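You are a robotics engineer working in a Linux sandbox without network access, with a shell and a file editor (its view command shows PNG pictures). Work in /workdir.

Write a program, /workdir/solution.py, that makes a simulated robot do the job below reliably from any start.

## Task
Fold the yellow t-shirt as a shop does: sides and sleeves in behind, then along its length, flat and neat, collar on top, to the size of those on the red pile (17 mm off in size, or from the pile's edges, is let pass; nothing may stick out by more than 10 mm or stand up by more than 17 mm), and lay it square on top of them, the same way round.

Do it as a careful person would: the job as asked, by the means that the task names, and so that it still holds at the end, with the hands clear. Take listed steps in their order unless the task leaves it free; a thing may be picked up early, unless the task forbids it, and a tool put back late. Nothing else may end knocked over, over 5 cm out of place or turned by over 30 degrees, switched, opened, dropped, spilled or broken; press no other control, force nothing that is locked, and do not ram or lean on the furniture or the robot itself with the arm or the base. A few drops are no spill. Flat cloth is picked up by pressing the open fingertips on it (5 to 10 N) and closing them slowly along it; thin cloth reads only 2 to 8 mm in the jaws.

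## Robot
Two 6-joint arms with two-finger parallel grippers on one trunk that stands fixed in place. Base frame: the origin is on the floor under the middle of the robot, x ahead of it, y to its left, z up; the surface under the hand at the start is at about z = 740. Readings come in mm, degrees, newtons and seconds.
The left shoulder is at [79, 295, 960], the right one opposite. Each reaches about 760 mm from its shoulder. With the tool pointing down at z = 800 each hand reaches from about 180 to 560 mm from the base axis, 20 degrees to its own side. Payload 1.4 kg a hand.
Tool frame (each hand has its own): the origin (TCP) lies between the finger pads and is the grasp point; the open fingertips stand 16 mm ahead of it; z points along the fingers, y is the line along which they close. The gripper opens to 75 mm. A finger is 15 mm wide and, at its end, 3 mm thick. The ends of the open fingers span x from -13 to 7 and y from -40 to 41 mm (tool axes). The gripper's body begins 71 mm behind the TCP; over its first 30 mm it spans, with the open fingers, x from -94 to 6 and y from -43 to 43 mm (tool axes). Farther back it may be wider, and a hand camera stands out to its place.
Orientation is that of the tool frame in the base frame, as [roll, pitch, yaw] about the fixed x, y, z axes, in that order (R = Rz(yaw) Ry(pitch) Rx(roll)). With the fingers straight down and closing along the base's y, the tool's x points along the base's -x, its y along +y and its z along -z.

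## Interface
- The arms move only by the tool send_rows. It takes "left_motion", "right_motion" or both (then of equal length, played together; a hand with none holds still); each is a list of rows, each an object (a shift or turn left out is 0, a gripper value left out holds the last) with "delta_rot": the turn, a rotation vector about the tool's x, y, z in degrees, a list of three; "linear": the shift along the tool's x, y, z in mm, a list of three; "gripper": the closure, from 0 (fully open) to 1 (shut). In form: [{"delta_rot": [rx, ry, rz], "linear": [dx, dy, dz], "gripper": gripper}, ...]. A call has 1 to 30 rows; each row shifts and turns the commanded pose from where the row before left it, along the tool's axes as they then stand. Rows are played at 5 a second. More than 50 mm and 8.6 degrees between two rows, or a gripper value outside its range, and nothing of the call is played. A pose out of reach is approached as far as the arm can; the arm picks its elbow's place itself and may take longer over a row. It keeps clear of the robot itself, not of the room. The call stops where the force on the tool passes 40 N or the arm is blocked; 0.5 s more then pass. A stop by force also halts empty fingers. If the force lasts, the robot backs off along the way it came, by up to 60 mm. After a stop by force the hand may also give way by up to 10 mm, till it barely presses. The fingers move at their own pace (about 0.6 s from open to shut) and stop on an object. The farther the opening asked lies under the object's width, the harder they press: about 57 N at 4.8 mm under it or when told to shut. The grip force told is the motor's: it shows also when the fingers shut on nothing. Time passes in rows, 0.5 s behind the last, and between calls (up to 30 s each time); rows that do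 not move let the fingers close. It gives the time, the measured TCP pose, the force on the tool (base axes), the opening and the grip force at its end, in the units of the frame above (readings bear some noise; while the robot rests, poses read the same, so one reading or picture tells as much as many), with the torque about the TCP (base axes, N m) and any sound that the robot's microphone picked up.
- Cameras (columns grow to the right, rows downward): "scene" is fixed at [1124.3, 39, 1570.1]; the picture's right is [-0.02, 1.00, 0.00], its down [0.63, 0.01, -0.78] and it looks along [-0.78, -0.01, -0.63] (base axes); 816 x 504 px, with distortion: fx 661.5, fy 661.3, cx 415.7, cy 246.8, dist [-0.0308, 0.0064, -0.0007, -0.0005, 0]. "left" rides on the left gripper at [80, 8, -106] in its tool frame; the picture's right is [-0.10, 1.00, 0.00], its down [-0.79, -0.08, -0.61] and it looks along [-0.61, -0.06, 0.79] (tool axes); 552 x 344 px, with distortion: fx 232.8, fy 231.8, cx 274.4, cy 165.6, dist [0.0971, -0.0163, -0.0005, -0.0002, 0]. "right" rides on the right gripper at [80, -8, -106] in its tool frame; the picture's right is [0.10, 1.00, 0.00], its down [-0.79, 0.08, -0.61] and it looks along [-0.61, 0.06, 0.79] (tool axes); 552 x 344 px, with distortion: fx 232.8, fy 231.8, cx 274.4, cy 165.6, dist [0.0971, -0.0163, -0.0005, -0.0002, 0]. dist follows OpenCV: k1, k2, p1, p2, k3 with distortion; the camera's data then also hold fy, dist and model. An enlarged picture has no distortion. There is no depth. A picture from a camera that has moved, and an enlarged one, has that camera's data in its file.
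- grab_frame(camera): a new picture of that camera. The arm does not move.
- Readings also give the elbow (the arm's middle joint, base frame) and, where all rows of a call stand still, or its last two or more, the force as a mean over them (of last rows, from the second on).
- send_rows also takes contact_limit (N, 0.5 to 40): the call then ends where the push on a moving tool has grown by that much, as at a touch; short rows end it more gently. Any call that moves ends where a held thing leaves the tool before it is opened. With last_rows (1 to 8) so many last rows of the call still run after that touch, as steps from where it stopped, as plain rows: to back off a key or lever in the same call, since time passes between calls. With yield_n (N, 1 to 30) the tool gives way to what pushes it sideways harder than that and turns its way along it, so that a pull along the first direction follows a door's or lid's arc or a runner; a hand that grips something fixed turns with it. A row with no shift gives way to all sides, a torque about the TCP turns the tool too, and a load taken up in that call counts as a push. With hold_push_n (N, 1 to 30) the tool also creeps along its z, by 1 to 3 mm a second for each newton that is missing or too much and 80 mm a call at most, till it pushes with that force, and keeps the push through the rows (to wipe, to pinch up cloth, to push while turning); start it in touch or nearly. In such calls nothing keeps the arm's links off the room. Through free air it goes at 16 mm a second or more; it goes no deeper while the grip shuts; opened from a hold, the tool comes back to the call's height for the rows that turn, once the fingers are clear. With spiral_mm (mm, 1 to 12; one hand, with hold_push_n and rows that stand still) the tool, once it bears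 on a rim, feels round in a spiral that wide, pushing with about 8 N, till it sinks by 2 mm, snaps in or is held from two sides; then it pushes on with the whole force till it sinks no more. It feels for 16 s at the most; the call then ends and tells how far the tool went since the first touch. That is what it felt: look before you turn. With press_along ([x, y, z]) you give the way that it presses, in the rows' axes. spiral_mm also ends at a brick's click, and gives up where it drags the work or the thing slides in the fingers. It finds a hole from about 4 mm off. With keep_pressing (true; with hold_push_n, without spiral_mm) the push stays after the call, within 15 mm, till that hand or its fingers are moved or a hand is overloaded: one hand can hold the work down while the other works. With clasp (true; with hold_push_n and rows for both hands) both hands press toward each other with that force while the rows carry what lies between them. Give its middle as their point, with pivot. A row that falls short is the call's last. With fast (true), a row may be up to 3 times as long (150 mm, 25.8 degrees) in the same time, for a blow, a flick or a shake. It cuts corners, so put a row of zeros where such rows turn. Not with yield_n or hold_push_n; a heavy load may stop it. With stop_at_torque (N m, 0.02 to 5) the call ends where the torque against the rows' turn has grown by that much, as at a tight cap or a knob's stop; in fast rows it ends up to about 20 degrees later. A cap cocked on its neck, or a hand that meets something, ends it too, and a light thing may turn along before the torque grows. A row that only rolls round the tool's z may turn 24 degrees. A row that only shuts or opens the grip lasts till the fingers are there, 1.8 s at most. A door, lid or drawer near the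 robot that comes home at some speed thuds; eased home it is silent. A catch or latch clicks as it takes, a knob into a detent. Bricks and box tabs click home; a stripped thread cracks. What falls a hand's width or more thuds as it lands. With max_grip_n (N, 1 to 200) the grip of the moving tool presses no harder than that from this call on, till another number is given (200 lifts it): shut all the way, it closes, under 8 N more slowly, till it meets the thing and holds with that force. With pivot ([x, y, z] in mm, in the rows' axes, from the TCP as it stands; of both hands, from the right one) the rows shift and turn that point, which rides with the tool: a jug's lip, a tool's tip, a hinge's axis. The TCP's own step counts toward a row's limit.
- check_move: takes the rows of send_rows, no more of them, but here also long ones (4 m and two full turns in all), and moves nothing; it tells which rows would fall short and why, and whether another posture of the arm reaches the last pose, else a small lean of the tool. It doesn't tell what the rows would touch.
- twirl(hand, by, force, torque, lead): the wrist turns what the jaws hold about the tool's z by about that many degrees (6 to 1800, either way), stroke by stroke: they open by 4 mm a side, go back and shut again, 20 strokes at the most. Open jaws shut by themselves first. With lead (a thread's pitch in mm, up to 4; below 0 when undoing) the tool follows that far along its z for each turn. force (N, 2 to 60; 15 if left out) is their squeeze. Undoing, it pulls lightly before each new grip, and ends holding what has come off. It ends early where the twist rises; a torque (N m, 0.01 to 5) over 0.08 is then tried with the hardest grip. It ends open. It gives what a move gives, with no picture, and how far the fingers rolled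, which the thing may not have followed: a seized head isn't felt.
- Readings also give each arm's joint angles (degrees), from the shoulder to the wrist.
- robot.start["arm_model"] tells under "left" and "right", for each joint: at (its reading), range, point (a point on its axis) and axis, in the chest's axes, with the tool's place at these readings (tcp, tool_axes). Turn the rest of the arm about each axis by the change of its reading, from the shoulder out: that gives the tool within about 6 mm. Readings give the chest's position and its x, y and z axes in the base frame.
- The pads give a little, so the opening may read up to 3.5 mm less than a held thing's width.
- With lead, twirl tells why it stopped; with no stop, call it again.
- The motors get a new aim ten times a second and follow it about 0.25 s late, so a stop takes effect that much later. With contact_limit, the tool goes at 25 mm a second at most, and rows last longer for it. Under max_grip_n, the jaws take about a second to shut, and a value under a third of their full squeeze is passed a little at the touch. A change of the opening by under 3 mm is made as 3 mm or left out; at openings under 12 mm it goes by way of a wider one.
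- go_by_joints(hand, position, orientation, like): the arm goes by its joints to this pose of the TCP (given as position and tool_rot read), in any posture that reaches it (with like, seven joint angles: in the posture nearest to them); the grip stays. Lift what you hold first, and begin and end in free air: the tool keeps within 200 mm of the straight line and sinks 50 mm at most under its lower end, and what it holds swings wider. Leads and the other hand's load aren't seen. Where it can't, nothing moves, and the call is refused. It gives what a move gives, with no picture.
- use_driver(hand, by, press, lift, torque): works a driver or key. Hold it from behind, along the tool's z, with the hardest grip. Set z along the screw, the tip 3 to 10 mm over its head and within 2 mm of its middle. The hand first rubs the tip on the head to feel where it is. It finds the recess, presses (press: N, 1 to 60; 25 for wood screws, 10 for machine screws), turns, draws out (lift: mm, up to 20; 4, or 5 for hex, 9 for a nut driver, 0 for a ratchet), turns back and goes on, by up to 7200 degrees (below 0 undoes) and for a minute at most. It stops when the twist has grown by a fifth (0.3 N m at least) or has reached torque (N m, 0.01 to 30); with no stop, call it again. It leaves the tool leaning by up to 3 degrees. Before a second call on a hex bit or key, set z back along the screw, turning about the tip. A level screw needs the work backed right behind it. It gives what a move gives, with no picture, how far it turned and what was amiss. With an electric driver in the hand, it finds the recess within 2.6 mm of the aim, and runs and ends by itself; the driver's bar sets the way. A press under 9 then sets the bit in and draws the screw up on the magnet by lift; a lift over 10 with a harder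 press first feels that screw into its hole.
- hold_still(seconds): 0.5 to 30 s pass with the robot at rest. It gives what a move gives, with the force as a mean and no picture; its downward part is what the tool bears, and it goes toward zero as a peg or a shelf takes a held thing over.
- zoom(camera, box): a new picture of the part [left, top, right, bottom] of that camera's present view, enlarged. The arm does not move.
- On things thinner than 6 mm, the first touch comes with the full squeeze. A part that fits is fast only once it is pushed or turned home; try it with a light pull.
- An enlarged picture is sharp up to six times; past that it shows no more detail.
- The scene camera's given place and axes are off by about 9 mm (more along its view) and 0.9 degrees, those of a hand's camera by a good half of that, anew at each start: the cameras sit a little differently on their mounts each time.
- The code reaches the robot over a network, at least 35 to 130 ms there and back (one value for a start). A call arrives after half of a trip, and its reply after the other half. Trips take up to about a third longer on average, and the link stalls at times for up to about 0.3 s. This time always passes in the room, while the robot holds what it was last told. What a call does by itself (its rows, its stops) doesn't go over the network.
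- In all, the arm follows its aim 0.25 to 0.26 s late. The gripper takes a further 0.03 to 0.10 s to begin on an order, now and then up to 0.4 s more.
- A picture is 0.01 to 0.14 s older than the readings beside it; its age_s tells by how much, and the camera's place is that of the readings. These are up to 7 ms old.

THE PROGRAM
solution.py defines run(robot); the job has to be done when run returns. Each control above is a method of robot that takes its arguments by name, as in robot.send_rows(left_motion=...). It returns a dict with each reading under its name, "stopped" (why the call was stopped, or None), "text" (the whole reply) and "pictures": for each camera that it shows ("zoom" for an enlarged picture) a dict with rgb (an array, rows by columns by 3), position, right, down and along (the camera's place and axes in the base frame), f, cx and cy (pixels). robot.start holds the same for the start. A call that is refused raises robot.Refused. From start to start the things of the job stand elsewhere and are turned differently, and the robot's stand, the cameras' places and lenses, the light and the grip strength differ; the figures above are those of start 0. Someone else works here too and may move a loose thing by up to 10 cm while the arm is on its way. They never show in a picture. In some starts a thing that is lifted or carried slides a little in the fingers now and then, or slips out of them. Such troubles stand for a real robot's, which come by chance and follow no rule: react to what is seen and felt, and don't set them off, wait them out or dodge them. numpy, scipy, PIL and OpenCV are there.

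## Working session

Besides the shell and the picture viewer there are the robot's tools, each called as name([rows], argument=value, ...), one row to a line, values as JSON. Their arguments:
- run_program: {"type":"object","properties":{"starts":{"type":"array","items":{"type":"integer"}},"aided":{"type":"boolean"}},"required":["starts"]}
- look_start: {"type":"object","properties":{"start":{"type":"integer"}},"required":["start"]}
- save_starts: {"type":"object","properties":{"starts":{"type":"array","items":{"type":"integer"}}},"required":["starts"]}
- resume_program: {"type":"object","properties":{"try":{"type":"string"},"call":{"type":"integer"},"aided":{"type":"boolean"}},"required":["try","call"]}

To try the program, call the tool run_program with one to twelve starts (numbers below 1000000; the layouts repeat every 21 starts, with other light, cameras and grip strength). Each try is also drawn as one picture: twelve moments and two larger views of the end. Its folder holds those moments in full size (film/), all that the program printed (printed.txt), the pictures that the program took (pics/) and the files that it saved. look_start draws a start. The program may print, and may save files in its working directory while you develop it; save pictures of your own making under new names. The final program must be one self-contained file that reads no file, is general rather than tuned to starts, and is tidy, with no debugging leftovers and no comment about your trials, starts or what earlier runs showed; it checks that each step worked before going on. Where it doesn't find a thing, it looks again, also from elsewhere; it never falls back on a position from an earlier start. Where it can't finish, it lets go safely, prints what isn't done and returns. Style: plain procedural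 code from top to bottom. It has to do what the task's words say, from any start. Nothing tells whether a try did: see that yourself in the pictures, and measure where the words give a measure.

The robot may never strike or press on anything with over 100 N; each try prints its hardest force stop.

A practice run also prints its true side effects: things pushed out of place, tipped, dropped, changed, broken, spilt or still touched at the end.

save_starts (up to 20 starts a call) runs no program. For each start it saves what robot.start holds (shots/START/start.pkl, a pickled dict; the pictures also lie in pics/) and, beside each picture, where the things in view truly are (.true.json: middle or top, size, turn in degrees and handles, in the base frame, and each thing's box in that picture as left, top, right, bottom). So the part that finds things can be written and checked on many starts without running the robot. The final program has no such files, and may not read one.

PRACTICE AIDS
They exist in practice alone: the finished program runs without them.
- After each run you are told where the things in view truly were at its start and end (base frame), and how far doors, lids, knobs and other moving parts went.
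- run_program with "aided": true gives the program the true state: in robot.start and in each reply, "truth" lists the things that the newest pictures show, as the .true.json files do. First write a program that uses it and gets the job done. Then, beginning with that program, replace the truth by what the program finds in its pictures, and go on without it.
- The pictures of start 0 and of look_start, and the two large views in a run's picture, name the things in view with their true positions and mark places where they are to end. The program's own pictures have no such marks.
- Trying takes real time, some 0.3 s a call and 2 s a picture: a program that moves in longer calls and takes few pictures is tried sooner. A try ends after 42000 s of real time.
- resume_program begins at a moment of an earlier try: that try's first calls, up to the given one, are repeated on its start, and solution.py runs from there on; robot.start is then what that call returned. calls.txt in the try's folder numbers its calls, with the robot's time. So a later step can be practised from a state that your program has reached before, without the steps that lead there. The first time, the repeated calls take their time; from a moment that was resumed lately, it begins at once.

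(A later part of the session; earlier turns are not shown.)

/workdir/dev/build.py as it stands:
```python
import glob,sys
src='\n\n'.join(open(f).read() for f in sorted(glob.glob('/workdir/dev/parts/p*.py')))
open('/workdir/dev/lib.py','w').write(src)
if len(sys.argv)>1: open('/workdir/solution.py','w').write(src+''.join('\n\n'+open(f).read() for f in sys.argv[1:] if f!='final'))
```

View /workdir/view/a.png

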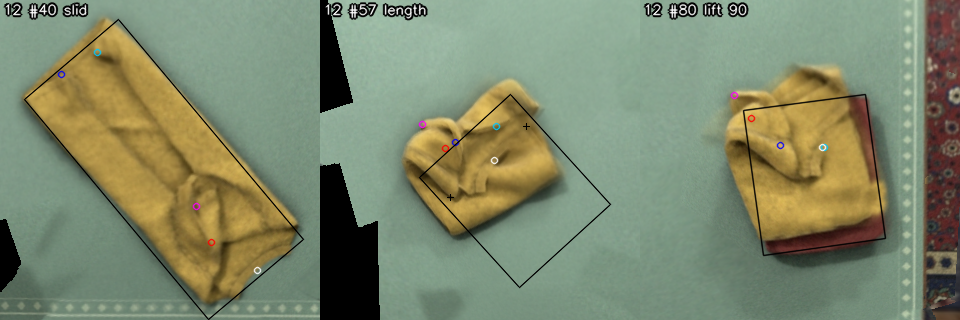

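```bash
cd /workdir; ls; ls dev dev/parts; wc -l dev/parts/*.py dev/ex.py dev/x3.py dev/x5.py dev/rec.py dev/dbg.py dev/build.py
```

```text
dev
pics
runs
shots
solution.py
start0
view
dev:
__pycache__
both.sh
build.py
cal0.py
cal1.py
cal2.py
dbg.py
ex.py
kin.py
layouts.pkl
lib.py
mkset.py
mot0.py
parts
parts_old1
peeks.py
py
rec.py
setA.pkl
sheet.py
show.py
t_carry.py
t_close.py
t_cuff.py
t_face.py
t_feas.py
t_fric.py
t_gap.py
t_lay.py
t_match.py
t_pile.py
t_plan.py
t_pose.py
t_scene.py
t_track.py
t_x3.py
t_x4.py
t_x5.py
v.py
vis0.py
x1.py
x2.py
x3.py
x4.py
x5.py

dev/parts:
p0_head.py
p1_arm.py
p2_sight.py
p2z_shape.py
p3_hands.py
p4_spread.py
p5_fold.py
   84 dev/parts/p0_head.py
  213 dev/parts/p1_arm.py
  387 dev/parts/p2_sight.py
   97 dev/parts/p2z_shape.py
  185 dev/parts/p3_hands.py
  161 dev/parts/p4_spread.py
   78 dev/parts/p5_fold.py
  138 dev/ex.py
  112 dev/x3.py
   32 dev/x5.py
   36 dev/rec.py
  101 dev/dbg.py
    4 dev/build.py
 1628 total
```

```bash
cd /workdir/dev; cat parts/p0_head.py parts/p1_arm.py
```

```text
"""Spread a crumpled yellow t-shirt, fold it as a shop does and lay it on the red pile.

Lengths are in mm and angles in degrees; places are in the robot's base frame.
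"""
import itertools
from types import SimpleNamespace

import cv2
import numpy as np
from scipy import ndimage
from scipy.optimize import least_squares, minimize
from scipy.spatial import cKDTree
from scipy.spatial.transform import Rotation

HANDS = ("left", "right")
SIDE = {"left": 1, "right": -1}
OTHER = {"left": "right", "right": "left"}
TABLE_HEIGHT = 740.0


class GiveUp(Exception):
    """A step could not be done; the text says which."""


# ---------------------------------------------------------------- geometry

def turn(axis, degrees):
    """Rotation matrices about x, y or z (axis 0, 1 or 2)."""
    a = np.radians(np.asarray(degrees, float))
    i, j = (axis + 1) % 3, (axis + 2) % 3
    m = np.zeros(a.shape + (3, 3))
    m[..., axis, axis] = 1
    m[..., i, i] = m[..., j, j] = np.cos(a)
    m[..., j, i] = np.sin(a)
    m[..., i, j] = -np.sin(a)
    return m


def twist(vector):
    return Rotation.from_rotvec(vector, degrees=True).as_matrix()


def length(v):
    return np.linalg.norm(v, axis=-1)


def unit(v):
    return v / np.maximum(length(v), 1e-9)[..., None]


def bearing(v):
    return np.degrees(np.arctan2(v[..., 1], v[..., 0]))


def heading(degrees):
    a = np.radians(degrees)
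    return np.stack([np.cos(a), np.sin(a)], -1)


def wrap(degrees, period=360):
    return (degrees + period / 2) % period - period / 2


def at_height(xy, z):
    xy = np.asarray(xy, float)
    return np.stack(np.broadcast_arrays(xy[..., 0], xy[..., 1], z), -1)


def to_table(pose, points):
    """Points given in a flat frame (x, y, turn), as places on the table."""
    return np.asarray(points, float) @ turn(2, pose[2])[:2, :2].T + pose[:2]


def from_table(pose, points):
    return (np.asarray(points, float) - pose[:2]) @ turn(2, pose[2])[:2, :2]


def between(a, b, count):
    """So many even steps from a, left out, to b."""
    return np.linspace(a, b, max(int(np.ceil(count)), 1) + 1)[1:]


def disk(radius):
    return cv2.getStructuringElement(cv2.MORPH_ELLIPSE, (2 * radius + 1, 2 * radius + 1))
# ---------------------------------------------------------------- the arms

JOINT_LOW = np.array([-148.0, -88, 24, -88, 20, -118])
JOINT_HIGH = np.array([173.0, 118, 175, 88, 160, 118])
STIFFNESS = np.array([80.0, 80, 80, 10, 10, 10])         # N m per radian
UPPER_ARM, FOREARM, FOREARM_CRANK, WRIST = 264.0, 252.3, 13.76, 73.8
WRIST_TO_TIP = np.array([47.0, 0, 182.5])                # tool axes; the tip is midway between the fingertips
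TIP_TO_TCP = np.array([-3.0, 0, -16])
FULL_OPENING = 75.0
PLATFORM = np.array([[-60.0, -420, 833], [180, 420, 893]])
# Balls that cover a gripper and its camera: place from the tip in tool axes, and radius.
HAND_BALLS = np.array([[77.0, 0, -122, 20], [30, 0, -140, 16], [-47, 0, -135, 34], [-12, 30, -98, 16],
                       [-12, -30, -98, 16], [-82, 30, -98, 16], [-82, -30, -98, 16], [-18, 0, -55, 18]])
BALL_RADII = np.r_[[40.0, 40, 52, 40, 40, 42, 40, 36], HAND_BALLS[:, 3]]
PARKED = np.array([-55.0, -15, 95, 75, 90, 0])


def arm_model(hand, errors):
    """An arm with these errors: of its joints (offset, sag, play), of its camera and of its root."""
    offset, sag, play, camera_shift, camera_turn, shift, tilt = np.split(errors, [6, 12, 18, 21, 24, 27])
    return SimpleNamespace(side=SIDE[hand], root=[60, 300 * SIDE[hand], 960] + shift, upright=twist(np.r_[tilt, 0]),
                           offset=offset, sag=sag, play=play, camera_shift=camera_shift, camera_turn=camera_turn)


AS_TOLD = {hand: arm_model(hand, np.zeros(29)) for hand in HANDS}


def arm_chain(arm, q):
    """For joint angles: a point on each joint's axis, the axes, the tip's place and the tool's axes."""
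    q, s = np.moveaxis(np.asarray(q, float), -1, 0), arm.side
    plane = arm.upright @ turn(2, -s * q[0])
    shoulder = arm.root + 20 * plane[..., 0]
    elbow = shoulder + UPPER_ARM * (plane @ turn(1, q[1]))[..., 2]
    knuckle = elbow + FOREARM * (plane @ turn(1, q[1] + q[2] - FOREARM_CRANK))[..., 2]
    pitched = plane @ turn(1, q[1] + q[2] + q[3])
    wrist = knuckle + WRIST * pitched[..., 2]
    tool = pitched @ turn(0, -s * (q[4] - 90)) @ turn(2, -s * q[5])
    points = np.stack([shoulder - 20 * plane[..., 0], shoulder, elbow, knuckle, wrist, wrist], -2)
    axes = np.stack([-s * plane[..., 2]] + 3 * [plane[..., 1]] + [-s * pitched[..., 0], -s * tool[..., 2]], -2)
    return points, axes, wrist + tool @ WRIST_TO_TIP, tool


def tip_pose(arm, q):
    return arm_chain(arm, q)[2:]


def joints_for(arm, tip, tool):
    """Joint angles for a pose; beyond the arm's reach the elbow comes out straight, outside its range."""
    s = arm.side
    wrist = (tip - tool @ WRIST_TO_TIP - arm.root) @ arm.upright
    swing = bearing(wrist)
    m = turn(2, -swing) @ (arm.upright.T @ tool)
    pitch = (np.arctan2(m[..., 0, 2], m[..., 2, 2]) + 1) % (2 * np.pi) - 1
    out = length(wrist[..., :2]) - 20 - WRIST * np.sin(pitch)
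    up = wrist[..., 2] - WRIST * np.cos(pitch)
    bend = np.arccos(np.clip((out ** 2 + up ** 2 - UPPER_ARM ** 2 - FOREARM ** 2) / (2 * UPPER_ARM * FOREARM), -1, 1))
    shoulder = np.degrees(np.arctan2(out, up) - np.arctan2(FOREARM * np.sin(bend), UPPER_ARM + FOREARM * np.cos(bend)))
    elbow = np.degrees(bend) + FOREARM_CRANK
    return np.stack([-s * swing, shoulder, elbow, np.degrees(pitch) - shoulder - elbow,
                     90 + s * np.degrees(np.arcsin(np.clip(m[..., 1, 2], -1, 1))),
                     -s * np.degrees(np.arctan2(m[..., 1, 0], m[..., 1, 1]))], -1)


def pointing_down(yaw, lean=0.0, roll=0.0):
    """Tool axes with the fingers down and leaning toward yaw; with no roll the jaws close across that way."""
    return turn(2, yaw) @ turn(1, 180 - np.asarray(lean, float)) @ turn(2, roll)


def joint_room(arm, q):
    return np.minimum(q - arm.offset - JOINT_LOW, JOINT_HIGH - q + arm.offset).min(-1)


def arm_balls(arm, q):
    points, axes, tip, tool = arm_chain(arm, q)
    _, shoulder, elbow, knuckle, wrist, _ = np.moveaxis(points, -2, 0)
    links = [(2 * shoulder + elbow) / 3, (shoulder + 2 * elbow) / 3, elbow, (2 * elbow + knuckle) / 3,
             (elbow + 2 * knuckle) / 3, knuckle, wrist + 60 * arm.side * axes[..., 4, :], wrist]
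    return np.concatenate([np.stack(links, -2), tip[..., None, :] + HAND_BALLS[:, :3] @ np.swapaxes(tool, -1, -2)], -2)


def room_around(balls, floor):
    """Least gap from an arm to the robot's platform and to the level `floor`."""
    outside = np.maximum(np.maximum(PLATFORM[0] - balls, balls - PLATFORM[1]), 0)
    return (np.minimum(length(outside) - 14, balls[..., 2] - floor) - BALL_RADII)[..., 2:].min(-1)


def room_between(balls, others):
    squares = (balls ** 2).sum(-1)[..., None] + (others ** 2).sum(-1)[..., None, :] - 2 * balls @ np.swapaxes(others, -1, -2)
    return (np.sqrt(np.abs(squares)) - BALL_RADII[:, None] - BALL_RADII).min((-1, -2))


def weight_torques(arm, q):
    """Torque of the arm's own weight about each joint, N m."""
    points, axes, _, tool = arm_chain(arm, q)
    _, shoulder, elbow, knuckle, wrist, _ = np.moveaxis(points, -2, 0)
    masses = [(1.4, (shoulder + elbow) / 2), (0.95, (elbow + knuckle) / 2), (0.46, 0.2 * knuckle + 0.8 * wrist),
              (0.38, wrist), (0.7, wrist + tool @ [5, 0, 80])]
    return sum((np.cross(place[..., None, :] - points, [0, 0, -0.00981 * mass]) * axes).sum(-1) * (np.arange(6) <= link)
               for link, (mass, place) in enumerate(masses, 1))


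def joint_error(arm, torques):
    """How far the joints truly stand from their readings."""
    return arm.offset + arm.sag * torques + arm.play * np.tanh(torques / 0.05)


def pushing(arm, q, force):
    """The joint aim with which the soft arm, held at q, pushes its tip with this force."""
    points, axes, tip, _ = arm_chain(arm, q)
    return q + np.degrees((np.cross(tip[..., None, :] - points, force) * axes).sum(-1) / 1000 / STIFFNESS)


def as_read(arm, q):
    return q - joint_error(arm, weight_torques(arm, q))


def as_true(arm, q):
    return q + joint_error(arm, weight_torques(arm, q))


def read_joints(reply, hand):
    tool = Rotation.from_euler("xyz", reply[hand + "_tool_rot"], degrees=True).as_matrix()
    return joints_for(AS_TOLD[hand], reply[hand + "_position"] - tool @ TIP_TO_TCP, tool)


def joints_now(bot, hand):
    return as_true(bot.arms[hand], read_joints(bot.reply, hand))


def joints_aimed(bot, hand):
    return as_true(bot.arms[hand], bot.aim[hand])


def tip_now(bot, hand):
    return tip_pose(bot.arms[hand], joints_now(bot, hand))[0]


def row_steps(hand, path):
    """Shifts and turns of the TCP, in its own axes, along a path of joint angles."""
    tip, tool = tip_pose(AS_TOLD[hand], path)
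    back = np.swapaxes(tool[:-1], 1, 2)
    shifts = (back @ np.diff(tip + tool @ TIP_TO_TCP, axis=0)[..., None])[..., 0]
    return shifts, Rotation.from_matrix(back @ tool[1:]).as_rotvec(degrees=True)


def play(bot, paths, openings=(), speed=220.0):
    """Move the hands together through true joint angles, with an opening (or None) for each step.

    Steps too long for one row at this speed (mm a second, one for all steps or for each) are divided.
    Tells whether the move ran to its end.
    """
    count = max(len(path) for path in paths.values())
    paths = {hand: np.vstack([bot.aim[hand], as_read(bot.arms[hand], np.array(path))])[np.minimum(np.arange(count + 1), len(path))]
             for hand, path in paths.items()}
    parts = np.ones(count, int)
    for hand, path in paths.items():
        path[1:] = np.clip(path[1:], JOINT_LOW, JOINT_HIGH - 1.5)
        shifts, turns = row_steps(hand, path)
        parts = np.maximum(parts, np.ceil(np.maximum(5 * length(shifts) / speed, length(turns) / 17) - 0.1).astype(int))
    rows = {}
    for hand, path in paths.items():
        fine = np.vstack([path[:1]] + [between(a, b, n) for a, b, n in zip(path, path[1:], parts)])
        rows[hand] = [{"linear": s.tolist(), "delta_rot": t.tolist()} for s, t in zip(*row_steps(hand, fine))]
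        for index, opening in zip(np.cumsum(parts) - parts, openings):
            if opening is not None:
                rows[hand][index]["gripper"] = float(1 - opening / FULL_OPENING)
        bot.aim[hand] = path[-1]
    fast = any(length(row["linear"]) > 49.9 or length(row["delta_rot"]) > 8.55 for hand in rows for row in rows[hand])
    for first in range(0, parts.sum(), 30):
        bot.reply = bot.robot.send_rows(**{hand + "_motion": rows[hand][first:first + 30] for hand in rows}, fast=bool(fast))
        if bot.reply["stopped"] or "out of reach" in bot.reply["text"]:
            for hand in rows:
                bot.aim[hand] = read_joints(bot.reply, hand)
                bot.aim_lost.add(hand)
            return False
    return True


def travel(bot, goals, opening=None):
    """Bring hands through free air to these joint angles, by a way on which the arms meet nothing."""
    ways = {}
    for hand, arm in bot.arms.items():
        start = joints_aimed(bot, hand)
        goal = goals.get(hand, start)
        middle = (start + goal) / 2
        raised = np.r_[middle[0], middle[1] - 15, middle[2:]]
        drawn_in = np.r_[min(middle[0], 10), 0, 90, 70, 90, middle[5]]
        ways[hand] = []
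        for via in [middle, raised, start, goal, drawn_in] if hand in goals else [start]:
            q = np.vstack([start, between(start, via, 8), between(via, goal, 8)])
            balls = arm_balls(arm, q)
            gaps = [room_around(balls, bot.table_z + 60), tip_pose(arm, q)[0][:, 2] - bot.table_z - 130]
            ways[hand].append(SimpleNamespace(q=q, balls=balls, gaps=gaps))

    def shortfall(pair):
        gaps = [room_between(pair[0].balls, pair[1].balls) - 25] + pair[0].gaps + pair[1].gaps
        return round(sum(max(min(gap[0], gap[-1], 0) - gap.min(), 0) for gap in gaps) / 3)

    best = dict(zip(HANDS, min(itertools.product(ways["left"], ways["right"]), key=shortfall)))
    return play(bot, {hand: best[hand].q[[4, 8, 12, 16]] for hand in goals}, [opening], 480)


def regain_aim(bot):
    """After a move that was cut short the commanded pose is unknown: command a known one."""
    for hand in sorted(bot.aim_lost):
        tip, tool = tip_pose(AS_TOLD[hand], bot.aim[hand])
        try:
            bot.reply = bot.robot.go_by_joints(hand=hand, position=(tip + tool @ TIP_TO_TCP).tolist(),
                                               orientation=Rotation.from_matrix(tool).as_euler("xyz", degrees=True).tolist(),
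                                               like=bot.reply[hand + "_joint angles"])
            bot.aim_lost.discard(hand)
        except bot.robot.Refused:
            bot.aim[hand] = read_joints(bot.reply, hand)
```

```bash
cd /workdir/dev; cat parts/p2_sight.py parts/p2z_shape.py
```

```text
# ---------------------------------------------------------------- cameras

TABLE_TINT = np.array([0.175, 0.125])                    # log green over red, and over blue
# What the open gripper hides in the left hand's picture; the right hand's is its mirror image.
GRIPPER_OUTLINE = np.array([[205, 128], [228, 135], [228, 272], [268, 272], [272, 240], [328, 240], [316, 135],
                            [340, 118], [385, 175], [455, 225], [508, 288], [462, 344], [120, 344], [58, 280],
                            [110, 220], [170, 178]])
FINGERTIPS = np.array([[1.5, -39.5, 0], [1.5, 39.5, 0]])  # from the tip, with the gripper open
# Expected errors of an arm, in the order of arm_model, and their spread.
ARM_ERRORS = np.r_[np.zeros(6), 0, 0.05, 0.05, 0.3, 0.2, 0.2, 0, 0.1, 0.1, 0.1, 0.1, 0.15, np.zeros(9), 0, -0.9]
ARM_SPREAD = np.r_[[0.35] * 3, 2.5, 2, 2.5, 1e-3, 0.03, 0.04, 0.12, 0.15, 0.1, 1e-3, [0.05] * 5, [4] * 3, [0.35] * 3,
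                   [20] * 3, 0.25, 0.3]
MID_POSTURE = np.array([0.0, 30, 105, 45, 90, 0])        # here the readings place the tip best
SCENE_SPREAD = np.r_[[7.0] * 3, [0.7] * 3]


def gripper_mask(hand):
    outline = GRIPPER_OUTLINE if hand == "left" else np.c_[549 - GRIPPER_OUTLINE[:, 0], GRIPPER_OUTLINE[:, 1]]
    return cv2.fillPoly(np.zeros((344, 552), np.uint8), [outline], 1) > 0


def tints(rgb):
    level = np.log(cv2.GaussianBlur(rgb.astype(np.float32), (0, 0), 0.7) + 4)
    return level[..., 1] - level[..., 0], level[..., 1] - level[..., 2], np.exp(level[..., 1])


def colour_cast(rgb):
    """A camera's cast, judged by the green of the table."""
    over_red, over_blue, light = tints(rgb)
    table = (over_red + over_blue > 0.2) & (over_red > 0.06) & (over_blue > 0) & (light > 70)
    if table.sum() < 500:
        return np.zeros(2)
    return np.array([np.median(over_red[table]), np.median(over_blue[table])]) - TABLE_TINT


def colour_masks(rgb, cast):
    """Three layers: where a picture shows the table, the yellow shirt and the red shirts."""
    over_red, over_blue, light = tints(rgb)
    over_red, over_blue = over_red - cast[0], over_blue - cast[1]
    table = (over_red + over_blue > 0.16) & (over_red > -0.01) & (over_blue > 0.02) & (over_blue < 0.33) & (light > 45)
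    yellow = (over_blue >= 0.33) & (over_red > -0.08 - 0.3 * over_blue) & (over_red < 0.1)
    red = (over_red < -0.25) & (over_blue < 0.12)
    return np.dstack([table, yellow, red]).astype(np.uint8) * 255


def rays(lens, pixels):
    """Directions, in the camera's axes, in which these pixels look."""
    matrix = np.array([[lens["f"], 0, lens["cx"]], [0, lens.get("fy", lens["f"]), lens["cy"]], [0, 0, 1]])
    flat = cv2.undistortPoints(np.asarray(pixels, float).reshape(-1, 1, 2), matrix,
                               np.asarray(lens.get("dist", np.zeros(5)), float))
    return unit(at_height(flat[:, 0], 1.0))


def pixels_of(lens, points):
    """Where points, given in the camera's axes, show in its picture."""
    x, y = (np.clip(points[..., i] / np.maximum(points[..., 2], 1e-3), -3, 3) for i in (0, 1))
    k1, k2, p1, p2 = (float(k) for k in lens.get("dist", np.zeros(5))[:4])
    r2 = np.minimum(x * x + y * y, 3)
    bulge = 1 + k1 * r2 + k2 * r2 * r2
    return np.stack([lens["cx"] + lens["f"] * (x * bulge + 2 * p1 * x * y + p2 * (r2 + 2 * x * x)),
                     lens["cy"] + lens.get("fy", lens["f"]) * (y * bulge + p1 * (r2 + 2 * y * y) + 2 * p2 * x * y)], -1)


def on_level(place, directions, z):
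    return (place + directions * (z - place[2]) / np.minimum(directions[..., 2:], -1e-3))[..., :2]


def told_pose(picture):
    axes = np.c_[picture["right"], picture["down"], picture["along"]]
    return np.array(picture["position"], float), Rotation.from_matrix(axes).as_matrix()


def table_rim(lens, table, hidden):
    """Short stretches of the table's rim in a picture, each as the rays to its two ends."""
    _, labels, stats, _ = cv2.connectedComponentsWithStats(cv2.morphologyEx(table, cv2.MORPH_OPEN, disk(2)))
    table = ((stats[:, 4] > 1500)[labels] & (labels > 0)).astype(np.uint8)
    contours = [c[:, 0] for c in cv2.findContours(table, cv2.RETR_EXTERNAL, cv2.CHAIN_APPROX_NONE)[0]]
    if not contours:
        return np.zeros((0, 2, 3))
    usable = np.pad(~hidden[4:-4, 4:-4], 4)
    ends = [rays(lens, ndimage.gaussian_filter1d(c.astype(float), 2, axis=0, mode="wrap")[::12]) for c in contours]
    flat = [(e[:, :2] / e[:, 2:] * lens["f"]).astype(np.float32) for e in ends]
    hull = cv2.convexHull(np.vstack(flat))
    stretches = []
    for contour, end, points in zip(contours, ends, flat):
        good = usable[contour[::12, 1], contour[::12, 0]] & [cv2.pointPolygonTest(hull, p.tolist(), True) < 4 for p in points]
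        stretches.append(np.stack([end[:-1], end[1:]], 1)[good[:-1] & good[1:]])
    return np.vstack(stretches)


def fingertip_pixels(bot, hand):
    """Where the open fingertips show: the tops of what stays dark in all of a hand's pictures. NaN if unclear."""
    place, axes = bot.mounts[hand]
    found = np.full((2, 2), np.nan)
    for finger, (x, y) in enumerate(pixels_of(bot.lenses[hand], (FINGERTIPS - place) @ axes).astype(int)):
        light = np.percentile([view.rgb[y - 24:y + 24, x - 28:x + 28, 1] for view in bot.views if view.camera == hand], 75, 0)
        labels, _ = ndimage.label(light < (np.median(light[:8]) + np.percentile(light[-8:], 15)) / 2)
        rows, columns = np.nonzero((labels > 0) & (labels == labels[-1, light[-1].argmin()]))
        if len(rows) > 20 and rows[0] > 0:
            found[finger] = x - 28 + columns[:5].mean(), y - 24.5 + rows[:5].mean()
    return found


def make_view(bot, camera, picture):
    lens = {key: picture[key] for key in ("f", "fy", "cx", "cy", "dist") if key in picture}
    view = SimpleNamespace(camera=camera, lens=lens, rgb=picture["rgb"], told=told_pose(picture), nudge=np.zeros(3),
                           masks=colour_masks(picture["rgb"], bot.casts[camera]))
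    if camera in HANDS:
        view.q = read_joints(bot.reply, camera)
        view.torques = weight_torques(AS_TOLD[camera], view.q)
    return view


def whole_view(bot, camera, picture):
    """A camera's whole picture, with the marks in it that serve to calibrate."""
    view = make_view(bot, camera, picture)
    hidden = gripper_mask(camera) if camera in HANDS else np.zeros(view.rgb.shape[:2], bool)
    view.rim = table_rim(view.lens, view.masks[..., 0].copy(), hidden)
    return view


def snap(bot, camera):
    return whole_view(bot, camera, bot.robot.grab_frame(camera=camera)["pictures"][camera])


def camera_pose(bot, view, arm=None):
    """The true place and axes of the camera that took a view."""
    if view.camera not in HANDS:
        return view.told[0] + bot.scene_errors[:3], view.told[1] @ twist(bot.scene_errors[3:] + view.nudge)
    arm = arm or bot.arms[view.camera]
    tip, tool = tip_pose(arm, view.q + joint_error(arm, view.torques))
    place, axes = bot.mounts[view.camera]
    return tip + tool @ (place + arm.camera_shift), tool @ axes @ twist(arm.camera_turn + view.nudge)


# ---------------------------------------------------------------- calibration on the table's rim

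# Postures, the same for both arms, that work every joint while the cameras see the table.
SURVEY = np.array([[-45.0, -5, 135, 10, 120, -105], [-25, 30, 40, 55, 65, -105], [15, 35, 60, 75, 65, -90],
                   [25, 10, 35, 80, 85, -80], [0, 30, 75, 50, 60, -60], [-50, 25, 95, 80, 45, -30],
                   [35, -15, 75, 75, 65, -35], [20, 0, 90, 70, 55, 5], [30, -15, 105, 80, 100, 40],
                   [10, 50, 40, 60, 110, 70]])[::-1]


def rim_on_table(bot, view):
    """Middles and outward bearings of a view's stretches of rim."""
    place, axes = camera_pose(bot, view)
    ends = on_level(place, view.rim @ axes.T, bot.table_z)
    return ends.mean(1), bearing(ends[:, 1] - ends[:, 0]) - 90


def rim_sides(bot, view):
    return np.round((rim_on_table(bot, view)[1] - bot.table[0]) / 90).astype(int) % 4


def guess_table(bot):
    """The table as its turn and the distances of its four edges from the origin."""
    middles, outward = (np.concatenate(x) for x in zip(*(rim_on_table(bot, view) for view in bot.views)))
    middles, outward = middles[length(middles) < 1600], outward[length(middles) < 1600]
    if len(middles) < 40:
        raise GiveUp("the table's edges were not found")
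    angle = max(range(-45, 45), key=lambda a: np.exp(-(wrap(outward - a, 90) / 5) ** 2).sum())
    reaches = []
    for side in angle + 90 * np.arange(4):
        along = np.abs(wrap(outward - side)) < 15
        reaches.append(np.median(middles[along] @ heading(side)) if along.sum() > 5 else 3000.0)
    bot.table = np.array([angle] + reaches)


def rim_misfit(place, axes, rim, sides, table, table_z):
    """By what angle, in radians, rays to the rim from cameras at these places miss the table's edges."""
    outward = table[0] + 90 * sides
    normals = unit(np.cross(at_height(heading(outward) * table[1 + sides, None], table_z) - place, at_height(heading(outward + 90), 0)))
    return ((axes @ rim[..., None])[..., 0] * normals).sum(1)


def calibrate(bot, tolerances):
    """Fit the errors of both arms and all cameras, and the table's place, to the rim and fingertips seen so far."""
    spread = np.r_[ARM_SPREAD, ARM_SPREAD, SCENE_SPREAD, 20, [300] * 4, 1.5]
    expected = np.r_[ARM_ERRORS, ARM_ERRORS, np.zeros(6), bot.table, TABLE_HEIGHT]
    owned = {"left": np.arange(29), "right": np.arange(29, 58), "scene": np.arange(58, 64)}
    x = np.r_[bot.errors, bot.table, bot.table_z]

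    def misfit(x, camera):
        views = [view for view in bot.views if view.camera == camera]
        errors, firm = x[owned[camera]], []
        if camera in HANDS:
            arm, (place, axes) = arm_model(camera, errors), bot.mounts[camera]
            fingertips = pixels_of(bot.lenses[camera], (FINGERTIPS - place - arm.camera_shift) @ axes @ twist(arm.camera_turn))
            off_reading = tip_pose(arm, as_true(arm, MID_POSTURE))[0] - tip_pose(AS_TOLD[camera], MID_POSTURE)[0]
            firm = np.r_[np.nan_to_num(fingertips - bot.fingertips[camera]).ravel(), off_reading / 3]
            places, turns = camera_pose(bot, SimpleNamespace(camera=camera, nudge=0, q=np.array([view.q for view in views]),
                                                             torques=np.array([view.torques for view in views])), arm)
        else:
            places, turns = (np.array([views[0].told[0] + errors[:3]]), np.array([views[0].told[1] @ twist(errors[3:])]))
        owner = np.repeat(np.arange(len(views)), [len(view.rim) for view in views])
        rim = np.vstack([view.rim[:, 0] for view in views])
        return np.r_[rim_misfit(places[owner], turns[owner], rim, sides[camera], x[64:69], x[69]) * views[0].lens["f"], firm]

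    for tolerance in tolerances:
        sides = {camera: np.concatenate([rim_sides(bot, view) for view in bot.views if view.camera == camera]) for camera in owned}
        normal, gradient = np.eye(len(x)), (x - expected) / spread
        for camera, own in owned.items():
            now = misfit(x, camera)
            slopes = np.zeros((len(now), len(x)))
            for column in np.r_[own, 64:70]:
                slopes[:, column] = (misfit(x + 1e-4 * spread * (np.arange(len(x)) == column), camera) - now) / 1e-4
            weights = 0.5 / tolerance ** 2 / (1 + (now / tolerance) ** 2) ** 2
            weights[len(sides[camera]):] = 1 / (1 + (now[len(sides[camera]):] / 15) ** 2)
            normal += slopes.T * weights @ slopes
            gradient += slopes.T * weights @ now
        x = x - spread * np.linalg.solve(normal, gradient)
        set_errors(bot, x[:64])
        bot.table, bot.table_z = x[64:69], x[69]


def set_errors(bot, errors):
    bot.errors, bot.scene_errors = errors, errors[58:]
    bot.arms = {"left": arm_model("left", errors[:29]), "right": arm_model("right", errors[29:58])}


def settle_view(bot, view):
    """Take out what play in the joints has left of a single view's error."""
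    sides = rim_sides(bot, view)

    def misfit(nudge):
        view.nudge = nudge
        return np.r_[rim_misfit(*camera_pose(bot, view), view.rim[:, 0], sides, bot.table, bot.table_z) * view.lens["f"], nudge / 0.2]

    view.nudge = least_squares(misfit, np.zeros(3), loss="cauchy", f_scale=1.5, max_nfev=12).x


def table_room(bot, points):
    """How far points lie inside the table's rim."""
    return (bot.table[1:] - points @ heading(bot.table[0] + 90 * np.arange(4)).T).min(-1)


def wake(robot):
    """All that the program knows about the robot, set up from the start's readings."""
    start = robot.start
    bot = SimpleNamespace(robot=robot, reply=start, aim={hand: read_joints(start, hand) for hand in HANDS}, aim_lost=set(),
                          table=None, table_z=TABLE_HEIGHT, pile=None, mounts={}, lenses={}, fingertips={},
                          casts={camera: colour_cast(picture["rgb"]) for camera, picture in start["pictures"].items()})
    set_errors(bot, np.r_[ARM_ERRORS, ARM_ERRORS, np.zeros(6)])
    for hand in HANDS:
        tip, tool = tip_pose(AS_TOLD[hand], bot.aim[hand])
        place, axes = told_pose(start["pictures"][hand])
        bot.mounts[hand] = tool.T @ (place - tip), tool.T @ axes
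        bot.lenses[hand] = start["pictures"][hand]
    bot.views = [whole_view(bot, camera, picture) for camera, picture in start["pictures"].items()]
    bot.lookouts = {hand: lookouts(hand) for hand in HANDS}
    return bot


def survey(bot):
    for posture in SURVEY:
        travel(bot, {hand: posture for hand in HANDS}, FULL_OPENING)
        bot.views += [snap(bot, hand) for hand in HANDS]
    bot.fingertips = {hand: fingertip_pixels(bot, hand) for hand in HANDS}
    guess_table(bot)
    calibrate(bot, (20, 12, 7, 4, 2, 1.2, 1))


# ---------------------------------------------------------------- the table seen from above

CELL = 2.0
MAP_ORIGIN = np.array([-200.0, -900.0])
MAP_SHAPE = (600, 900)


def map_points(cells):
    return MAP_ORIGIN + CELL * np.asarray(cells, float)


def map_value(layer, points):
    return ndimage.map_coordinates(layer, np.moveaxis((points - MAP_ORIGIN) / CELL, -1, 0), order=1, output=float, mode="nearest")


def lookouts(hand):
    """Postures from which a hand can look, high above the table and on its own side of the robot."""
    q = np.random.default_rng(0).uniform([-75, -30, 30, 30, 35, -110], [45, 60, 130, 82, 145, 110], (12000, 6))
    balls = arm_balls(AS_TOLD[hand], q)
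    tip, tool = tip_pose(AS_TOLD[hand], q)
    return q[(room_around(balls, 930) > 10) & (tip[:, 2] > 930) & ((SIDE[hand] * balls[..., 1] - BALL_RADII).min(1) > 20)
             & (SIDE[hand] * tip[:, 1] > 60) & (balls[:, 5:, 0].min(1) > 90) & (tool[:, 2, 2] < -0.6)][:2500]


def sight_quality(bot, hand, postures, points):
    """How well a hand's camera sees each point from each posture: 0 for not at all, 1 for straight from above."""
    tip, tool = tip_pose(bot.arms[hand], postures)
    place = tip + tool @ bot.mounts[hand][0]
    sight = points - place[:, None]
    clear = np.pad(~ndimage.binary_dilation(gripper_mask(hand), iterations=5)[10:-10, 10:-10], 10)
    x, y = np.moveaxis(np.clip(pixels_of(bot.lenses[hand], sight @ (tool @ bot.mounts[hand][1])), 0, [551, 343]).astype(int), -1, 0)
    seen = clear[y, x]
    for z in PLATFORM[:, 2]:
        crossing = place[:, None, :2] + sight[..., :2] * (z - place[:, None, 2:]) / sight[..., 2:]
        seen &= ((crossing < PLATFORM[0, :2]) | (crossing > PLATFORM[1, :2])).any(-1)
    return seen * (0.3 + 0.7 * (sight[..., 2] / length(sight)) ** 2)


def look_at(bot, points, views, hands=HANDS):
    """New views of places on the table, from the postures that add most to the given views.

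    Gives none where these already show the places about as well as they can be seen.
    """
    points = at_height(points[np.linspace(0, len(points) - 1, 120).astype(int)], bot.table_z)
    quality = {hand: sight_quality(bot, hand, bot.lookouts[hand], points) for hand in hands}
    covered = {hand: np.zeros(len(points)) for hand in HANDS}
    for view in views:
        if view.camera in HANDS:
            seen = sight_quality(bot, view.camera, as_true(bot.arms[view.camera], view.q)[None], points)[0]
            covered[view.camera] = np.maximum(covered[view.camera], seen)
    best = np.max([quality[hand].max(0) for hand in hands], 0)
    if len(views) > 3 and (np.maximum(*covered.values()) < 0.78 * best).sum() < 2:
        return []
    goals = {}
    for hand in sorted(hands, key=lambda h: -quality[h].sum(1).max()):
        gain = (np.maximum(quality[hand] - np.maximum(*covered.values()), 0) ** 1.5
                + 0.1 * np.maximum(quality[hand] - covered[hand], 0) + 0.02 * quality[hand]).sum(1)
        goals[hand] = bot.lookouts[hand][gain.argmax()]
        covered[hand] = np.maximum(covered[hand], quality[hand][gain.argmax()])
    travel(bot, goals, FULL_OPENING)
    if hands == HANDS:
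        regain_aim(bot)
    new = [snap(bot, hand) for hand in hands]
    if len(bot.views) < 50 and hands == HANDS:
        bot.views += new
        calibrate(bot, (1,))
    for view in new:
        settle_view(bot, view)
    return new


def seen_at(bot, view, layer, points):
    """What a layer of a view shows at a grid of points in space; 0 outside the picture."""
    place, axes = camera_pose(bot, view)
    pixels = pixels_of(view.lens, (points - place.astype(np.float32)) @ axes.astype(np.float32))
    return cv2.remap(layer, pixels.astype(np.float32), None, cv2.INTER_LINEAR)


def colour_map(bot, views, colour, z):
    """The largest patch at height z that some view shows in a colour (1 yellow, 2 red) and none shows as bare table."""
    points = at_height(map_points(np.moveaxis(np.indices(MAP_SHAPE), 0, -1)), z).astype(np.float32)
    shown = np.zeros(MAP_SHAPE + (3,), bool)
    for view in views:
        masks = view.masks.copy()
        if view.camera not in HANDS:
            masks[..., 0] = cv2.erode(masks[..., 0], disk(2))
        shown |= seen_at(bot, view, masks, points) > [230, 127, 127]
    patch = shown[..., colour] & ~shown[..., 0] & (table_room(bot, points[..., :2]) > (12 if colour == 2 else -8))
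    patch = cv2.morphologyEx(patch.astype(np.uint8), cv2.MORPH_CLOSE, disk(1))
    labels, count = ndimage.label(cv2.morphologyEx(patch, cv2.MORPH_OPEN, disk(1)))
    largest = 1 + np.argmax(np.bincount(labels.ravel(), minlength=2)[1:])
    return ndimage.binary_fill_holes(labels == largest)


def outline_of(patch):
    """The rim of a patch as points about 4 mm apart, counter-clockwise."""
    contour = max(cv2.findContours(patch.astype(np.uint8), cv2.RETR_EXTERNAL, cv2.CHAIN_APPROX_NONE)[0], key=len)
    return map_points(ndimage.gaussian_filter1d(contour[:, 0, ::-1].astype(float), 1, axis=0, mode="wrap"))[::2]


def shape_of(patch):
    """A patch with its outline, its cells and a map of the distance from it (below 0 inside)."""
    inside, outside = (cv2.distanceTransform(x.astype(np.uint8), cv2.DIST_L2, 5) for x in (patch, ~patch))
    return SimpleNamespace(patch=patch, outline=outline_of(patch), points=map_points(np.argwhere(patch)),
                           distance=CELL * np.where(patch, 0.5 - inside, outside - 0.5))


def find_patch(bot, colour, z, near, name):
    """Look for a coloured thing round the points `near`, or all over the table; look again till it is seen whole."""
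    everywhere = np.mgrid[100:800:35, -750:750:35].reshape(2, -1).T.astype(float)
    everywhere = everywhere[table_room(bot, everywhere) > 0]
    views, shape = [], None
    for _ in range(6):
        new = look_at(bot, everywhere if near is None else near, views)
        if not new:
            break
        views += new if views else [snap(bot, "scene")] + new
        patch = colour_map(bot, views, colour, z)
        shape = shape_of(patch) if patch.sum() * CELL ** 2 > 8000 else None
        near = None if shape is None else map_points(np.argwhere(np.abs(shape.distance - 10) < 15))
    if shape is None:
        raise GiveUp(f"the {name} was not found")
    shape.views = views
    return shape
# ---------------------------------------------------------------- the shirt's shape

# One half of the flat shirt's outline in its own frame: x toward the collar, from the collar's top.
SHIRT_LENGTH, HALF_WIDTH = 430.0, 155.0
HALF_SHIRT = np.array([[-16.0, 0], [-12, 30], [0, 53], [-38, 134], [-72, 190], [-109, 243], [-189, 201], [-173, 157],
                       [-SHIRT_LENGTH, HALF_WIDTH], [-SHIRT_LENGTH, 0]])
SLEEVE_TIP, HEM_CORNER = HALF_SHIRT[5], HALF_SHIRT[8]
SHIRT_CORNERS = np.vstack([HALF_SHIRT, HALF_SHIRT[-2::-1] * [1, -1]])
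SHIRT_RIM = np.vstack([between(a, b, length(b - a) / 7) for a, b in zip(SHIRT_CORNERS, SHIRT_CORNERS[1:])])
RIM_X, RIM_Y = SHIRT_RIM[:, 0], np.abs(SHIRT_RIM[:, 1])
TOP_RIM = RIM_X > -200
COLLAR_RIM = RIM_X > -22
HEM_RIM = RIM_X < -270
BODY_RIM = (RIM_X < -215) | COLLAR_RIM
CUFF_RIM = (SHIRT_RIM[:, 1] > 0) & (SHIRT_RIM @ [-0.47, 0.88] > 238) & TOP_RIM


def mirrored(point):
    return np.array([point, point]) * [[1, 1], [1, -1]]


def outward(outline, reach):
    """Bearings of a counter-clockwise outline's outer side."""
    return bearing(np.roll(outline, -reach, 0) - np.roll(outline, reach, 0)) - 90


def rim_gaps(shirt, pose, rim=SHIRT_RIM):
    """For each point of a model's rim: how far outside the shirt it lies, and how well it lies on the outline (0 to 1)."""
    places = to_table(pose, rim)
    nearest = cKDTree(shirt.outline).query(places)[1]
    skew = wrap(outward(shirt.outline, 3)[nearest] - outward(rim, 2) - pose[2])
    gaps = map_value(shirt.distance, places)
    return gaps, np.exp(-(gaps / 9) ** 2 - (skew / 30) ** 2)


def settle_pose(shirt, pose, points):
    return least_squares(lambda p: map_value(shirt.distance, to_table(p, points)), pose, loss="cauchy", f_scale=4,
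                         x_scale=[1, 1, 0.3], diff_step=None, max_nfev=25).x


def match_rim(shirt, part, rim=SHIRT_RIM):
    """The pose in which a part of a model's rim lies best on the shirt's outline, and the share of it that does."""
    outline, bearings = shirt.outline[::2], outward(shirt.outline, 3)[::2]
    points, middle = rim[part], rim[part].mean(0)
    corner = outline.mean(0) - 600
    peaks = []
    for angle in np.arange(0, 360, 3.0):
        seen, model = np.nonzero(np.abs(wrap(bearings[:, None] - outward(rim, 2)[part] - angle)) < 20)
        cells = np.clip((outline[seen] - to_table(np.array([0, 0, angle]), points[model] - middle) - corner) / 6, 0, 199).astype(int)
        votes = cv2.GaussianBlur(np.bincount(cells @ [200, 1], minlength=40000).reshape(200, 200).astype(np.float32), (0, 0), 1.1)
        place = corner + 6 * (np.array(np.unravel_index(votes.argmax(), votes.shape)) + 0.5)
        peaks.append((votes.max(), np.r_[to_table(np.r_[place, angle], -middle), angle]))
    heights = np.array([height for height, _ in peaks])
    summits = np.flatnonzero(heights == ndimage.maximum_filter1d(heights, 7, mode="wrap"))
    poses = [settle_pose(shirt, peaks[i][1], points) for i in summits[np.argsort(-heights[summits])[:5]]]
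    shares = [rim_gaps(shirt, pose, rim)[1][part].mean() for pose in poses]
    return poses[np.argmax(shares)], max(shares)


def covered(shirt, points):
    return (map_value(shirt.distance, points) < 0).mean()


def cloth_around(shirt, radius):
    """For each point of the outline, the share of a disk round it that is cloth: a quarter at a square corner."""
    counts = cKDTree(shirt.points).query_ball_point(shirt.outline, radius, return_length=True)
    return counts * CELL ** 2 / (np.pi * radius ** 2)


def tip_near(shirt, place, reach):
    """The sharpest point of the outline near a place; None if the outline has no tip there."""
    distance = length(shirt.outline - place)
    bluntness = np.where(distance < reach, cloth_around(shirt, 40), 1)
    best = np.argmin(bluntness + 0.001 * distance)
    return shirt.outline[best] if bluntness[best] < 0.38 else None


def grip_at_tip(shirt, tip):
    """Where to pinch a tip of the outline, and the bearing along which the jaws should close."""
    inward = unit(shirt.points[length(shirt.points - tip) < 40].mean(0) - tip)
    return tip + PINCH.inset * inward, bearing(inward) + PINCH.across


def measure_folded(shape, pose):
    """A folded shirt near a pose whose x runs toward the collar: the pose of its middle, and its length and width."""
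    for _ in range(3):
        x, y = from_table(pose, shape.outline).T
        facing = wrap(outward(shape.outline, 4) - pose[2])
        along = (x > x.min() + 25) & (x < x.max() - 45)
        left, right = along & (np.abs(facing - 90) < 40), along & (np.abs(facing + 90) < 40)
        bottom = (np.abs(facing) > 140) & (x < x.min() + 30)
        if min(left.sum(), right.sum(), bottom.sum()) < 5:
            raise GiveUp("the folded shirt has no clear edges")
        slopes = [np.polyfit(x[side], y[side], 1)[0] for side in (left, right)]
        low, high = np.array([np.median(x[bottom]), np.median(y[right])]), np.array([x.max(), np.median(y[left])])
        pose = np.r_[to_table(pose, (low + high) / 2), pose[2] + np.degrees(np.mean(slopes))]
    return pose, high - low
```

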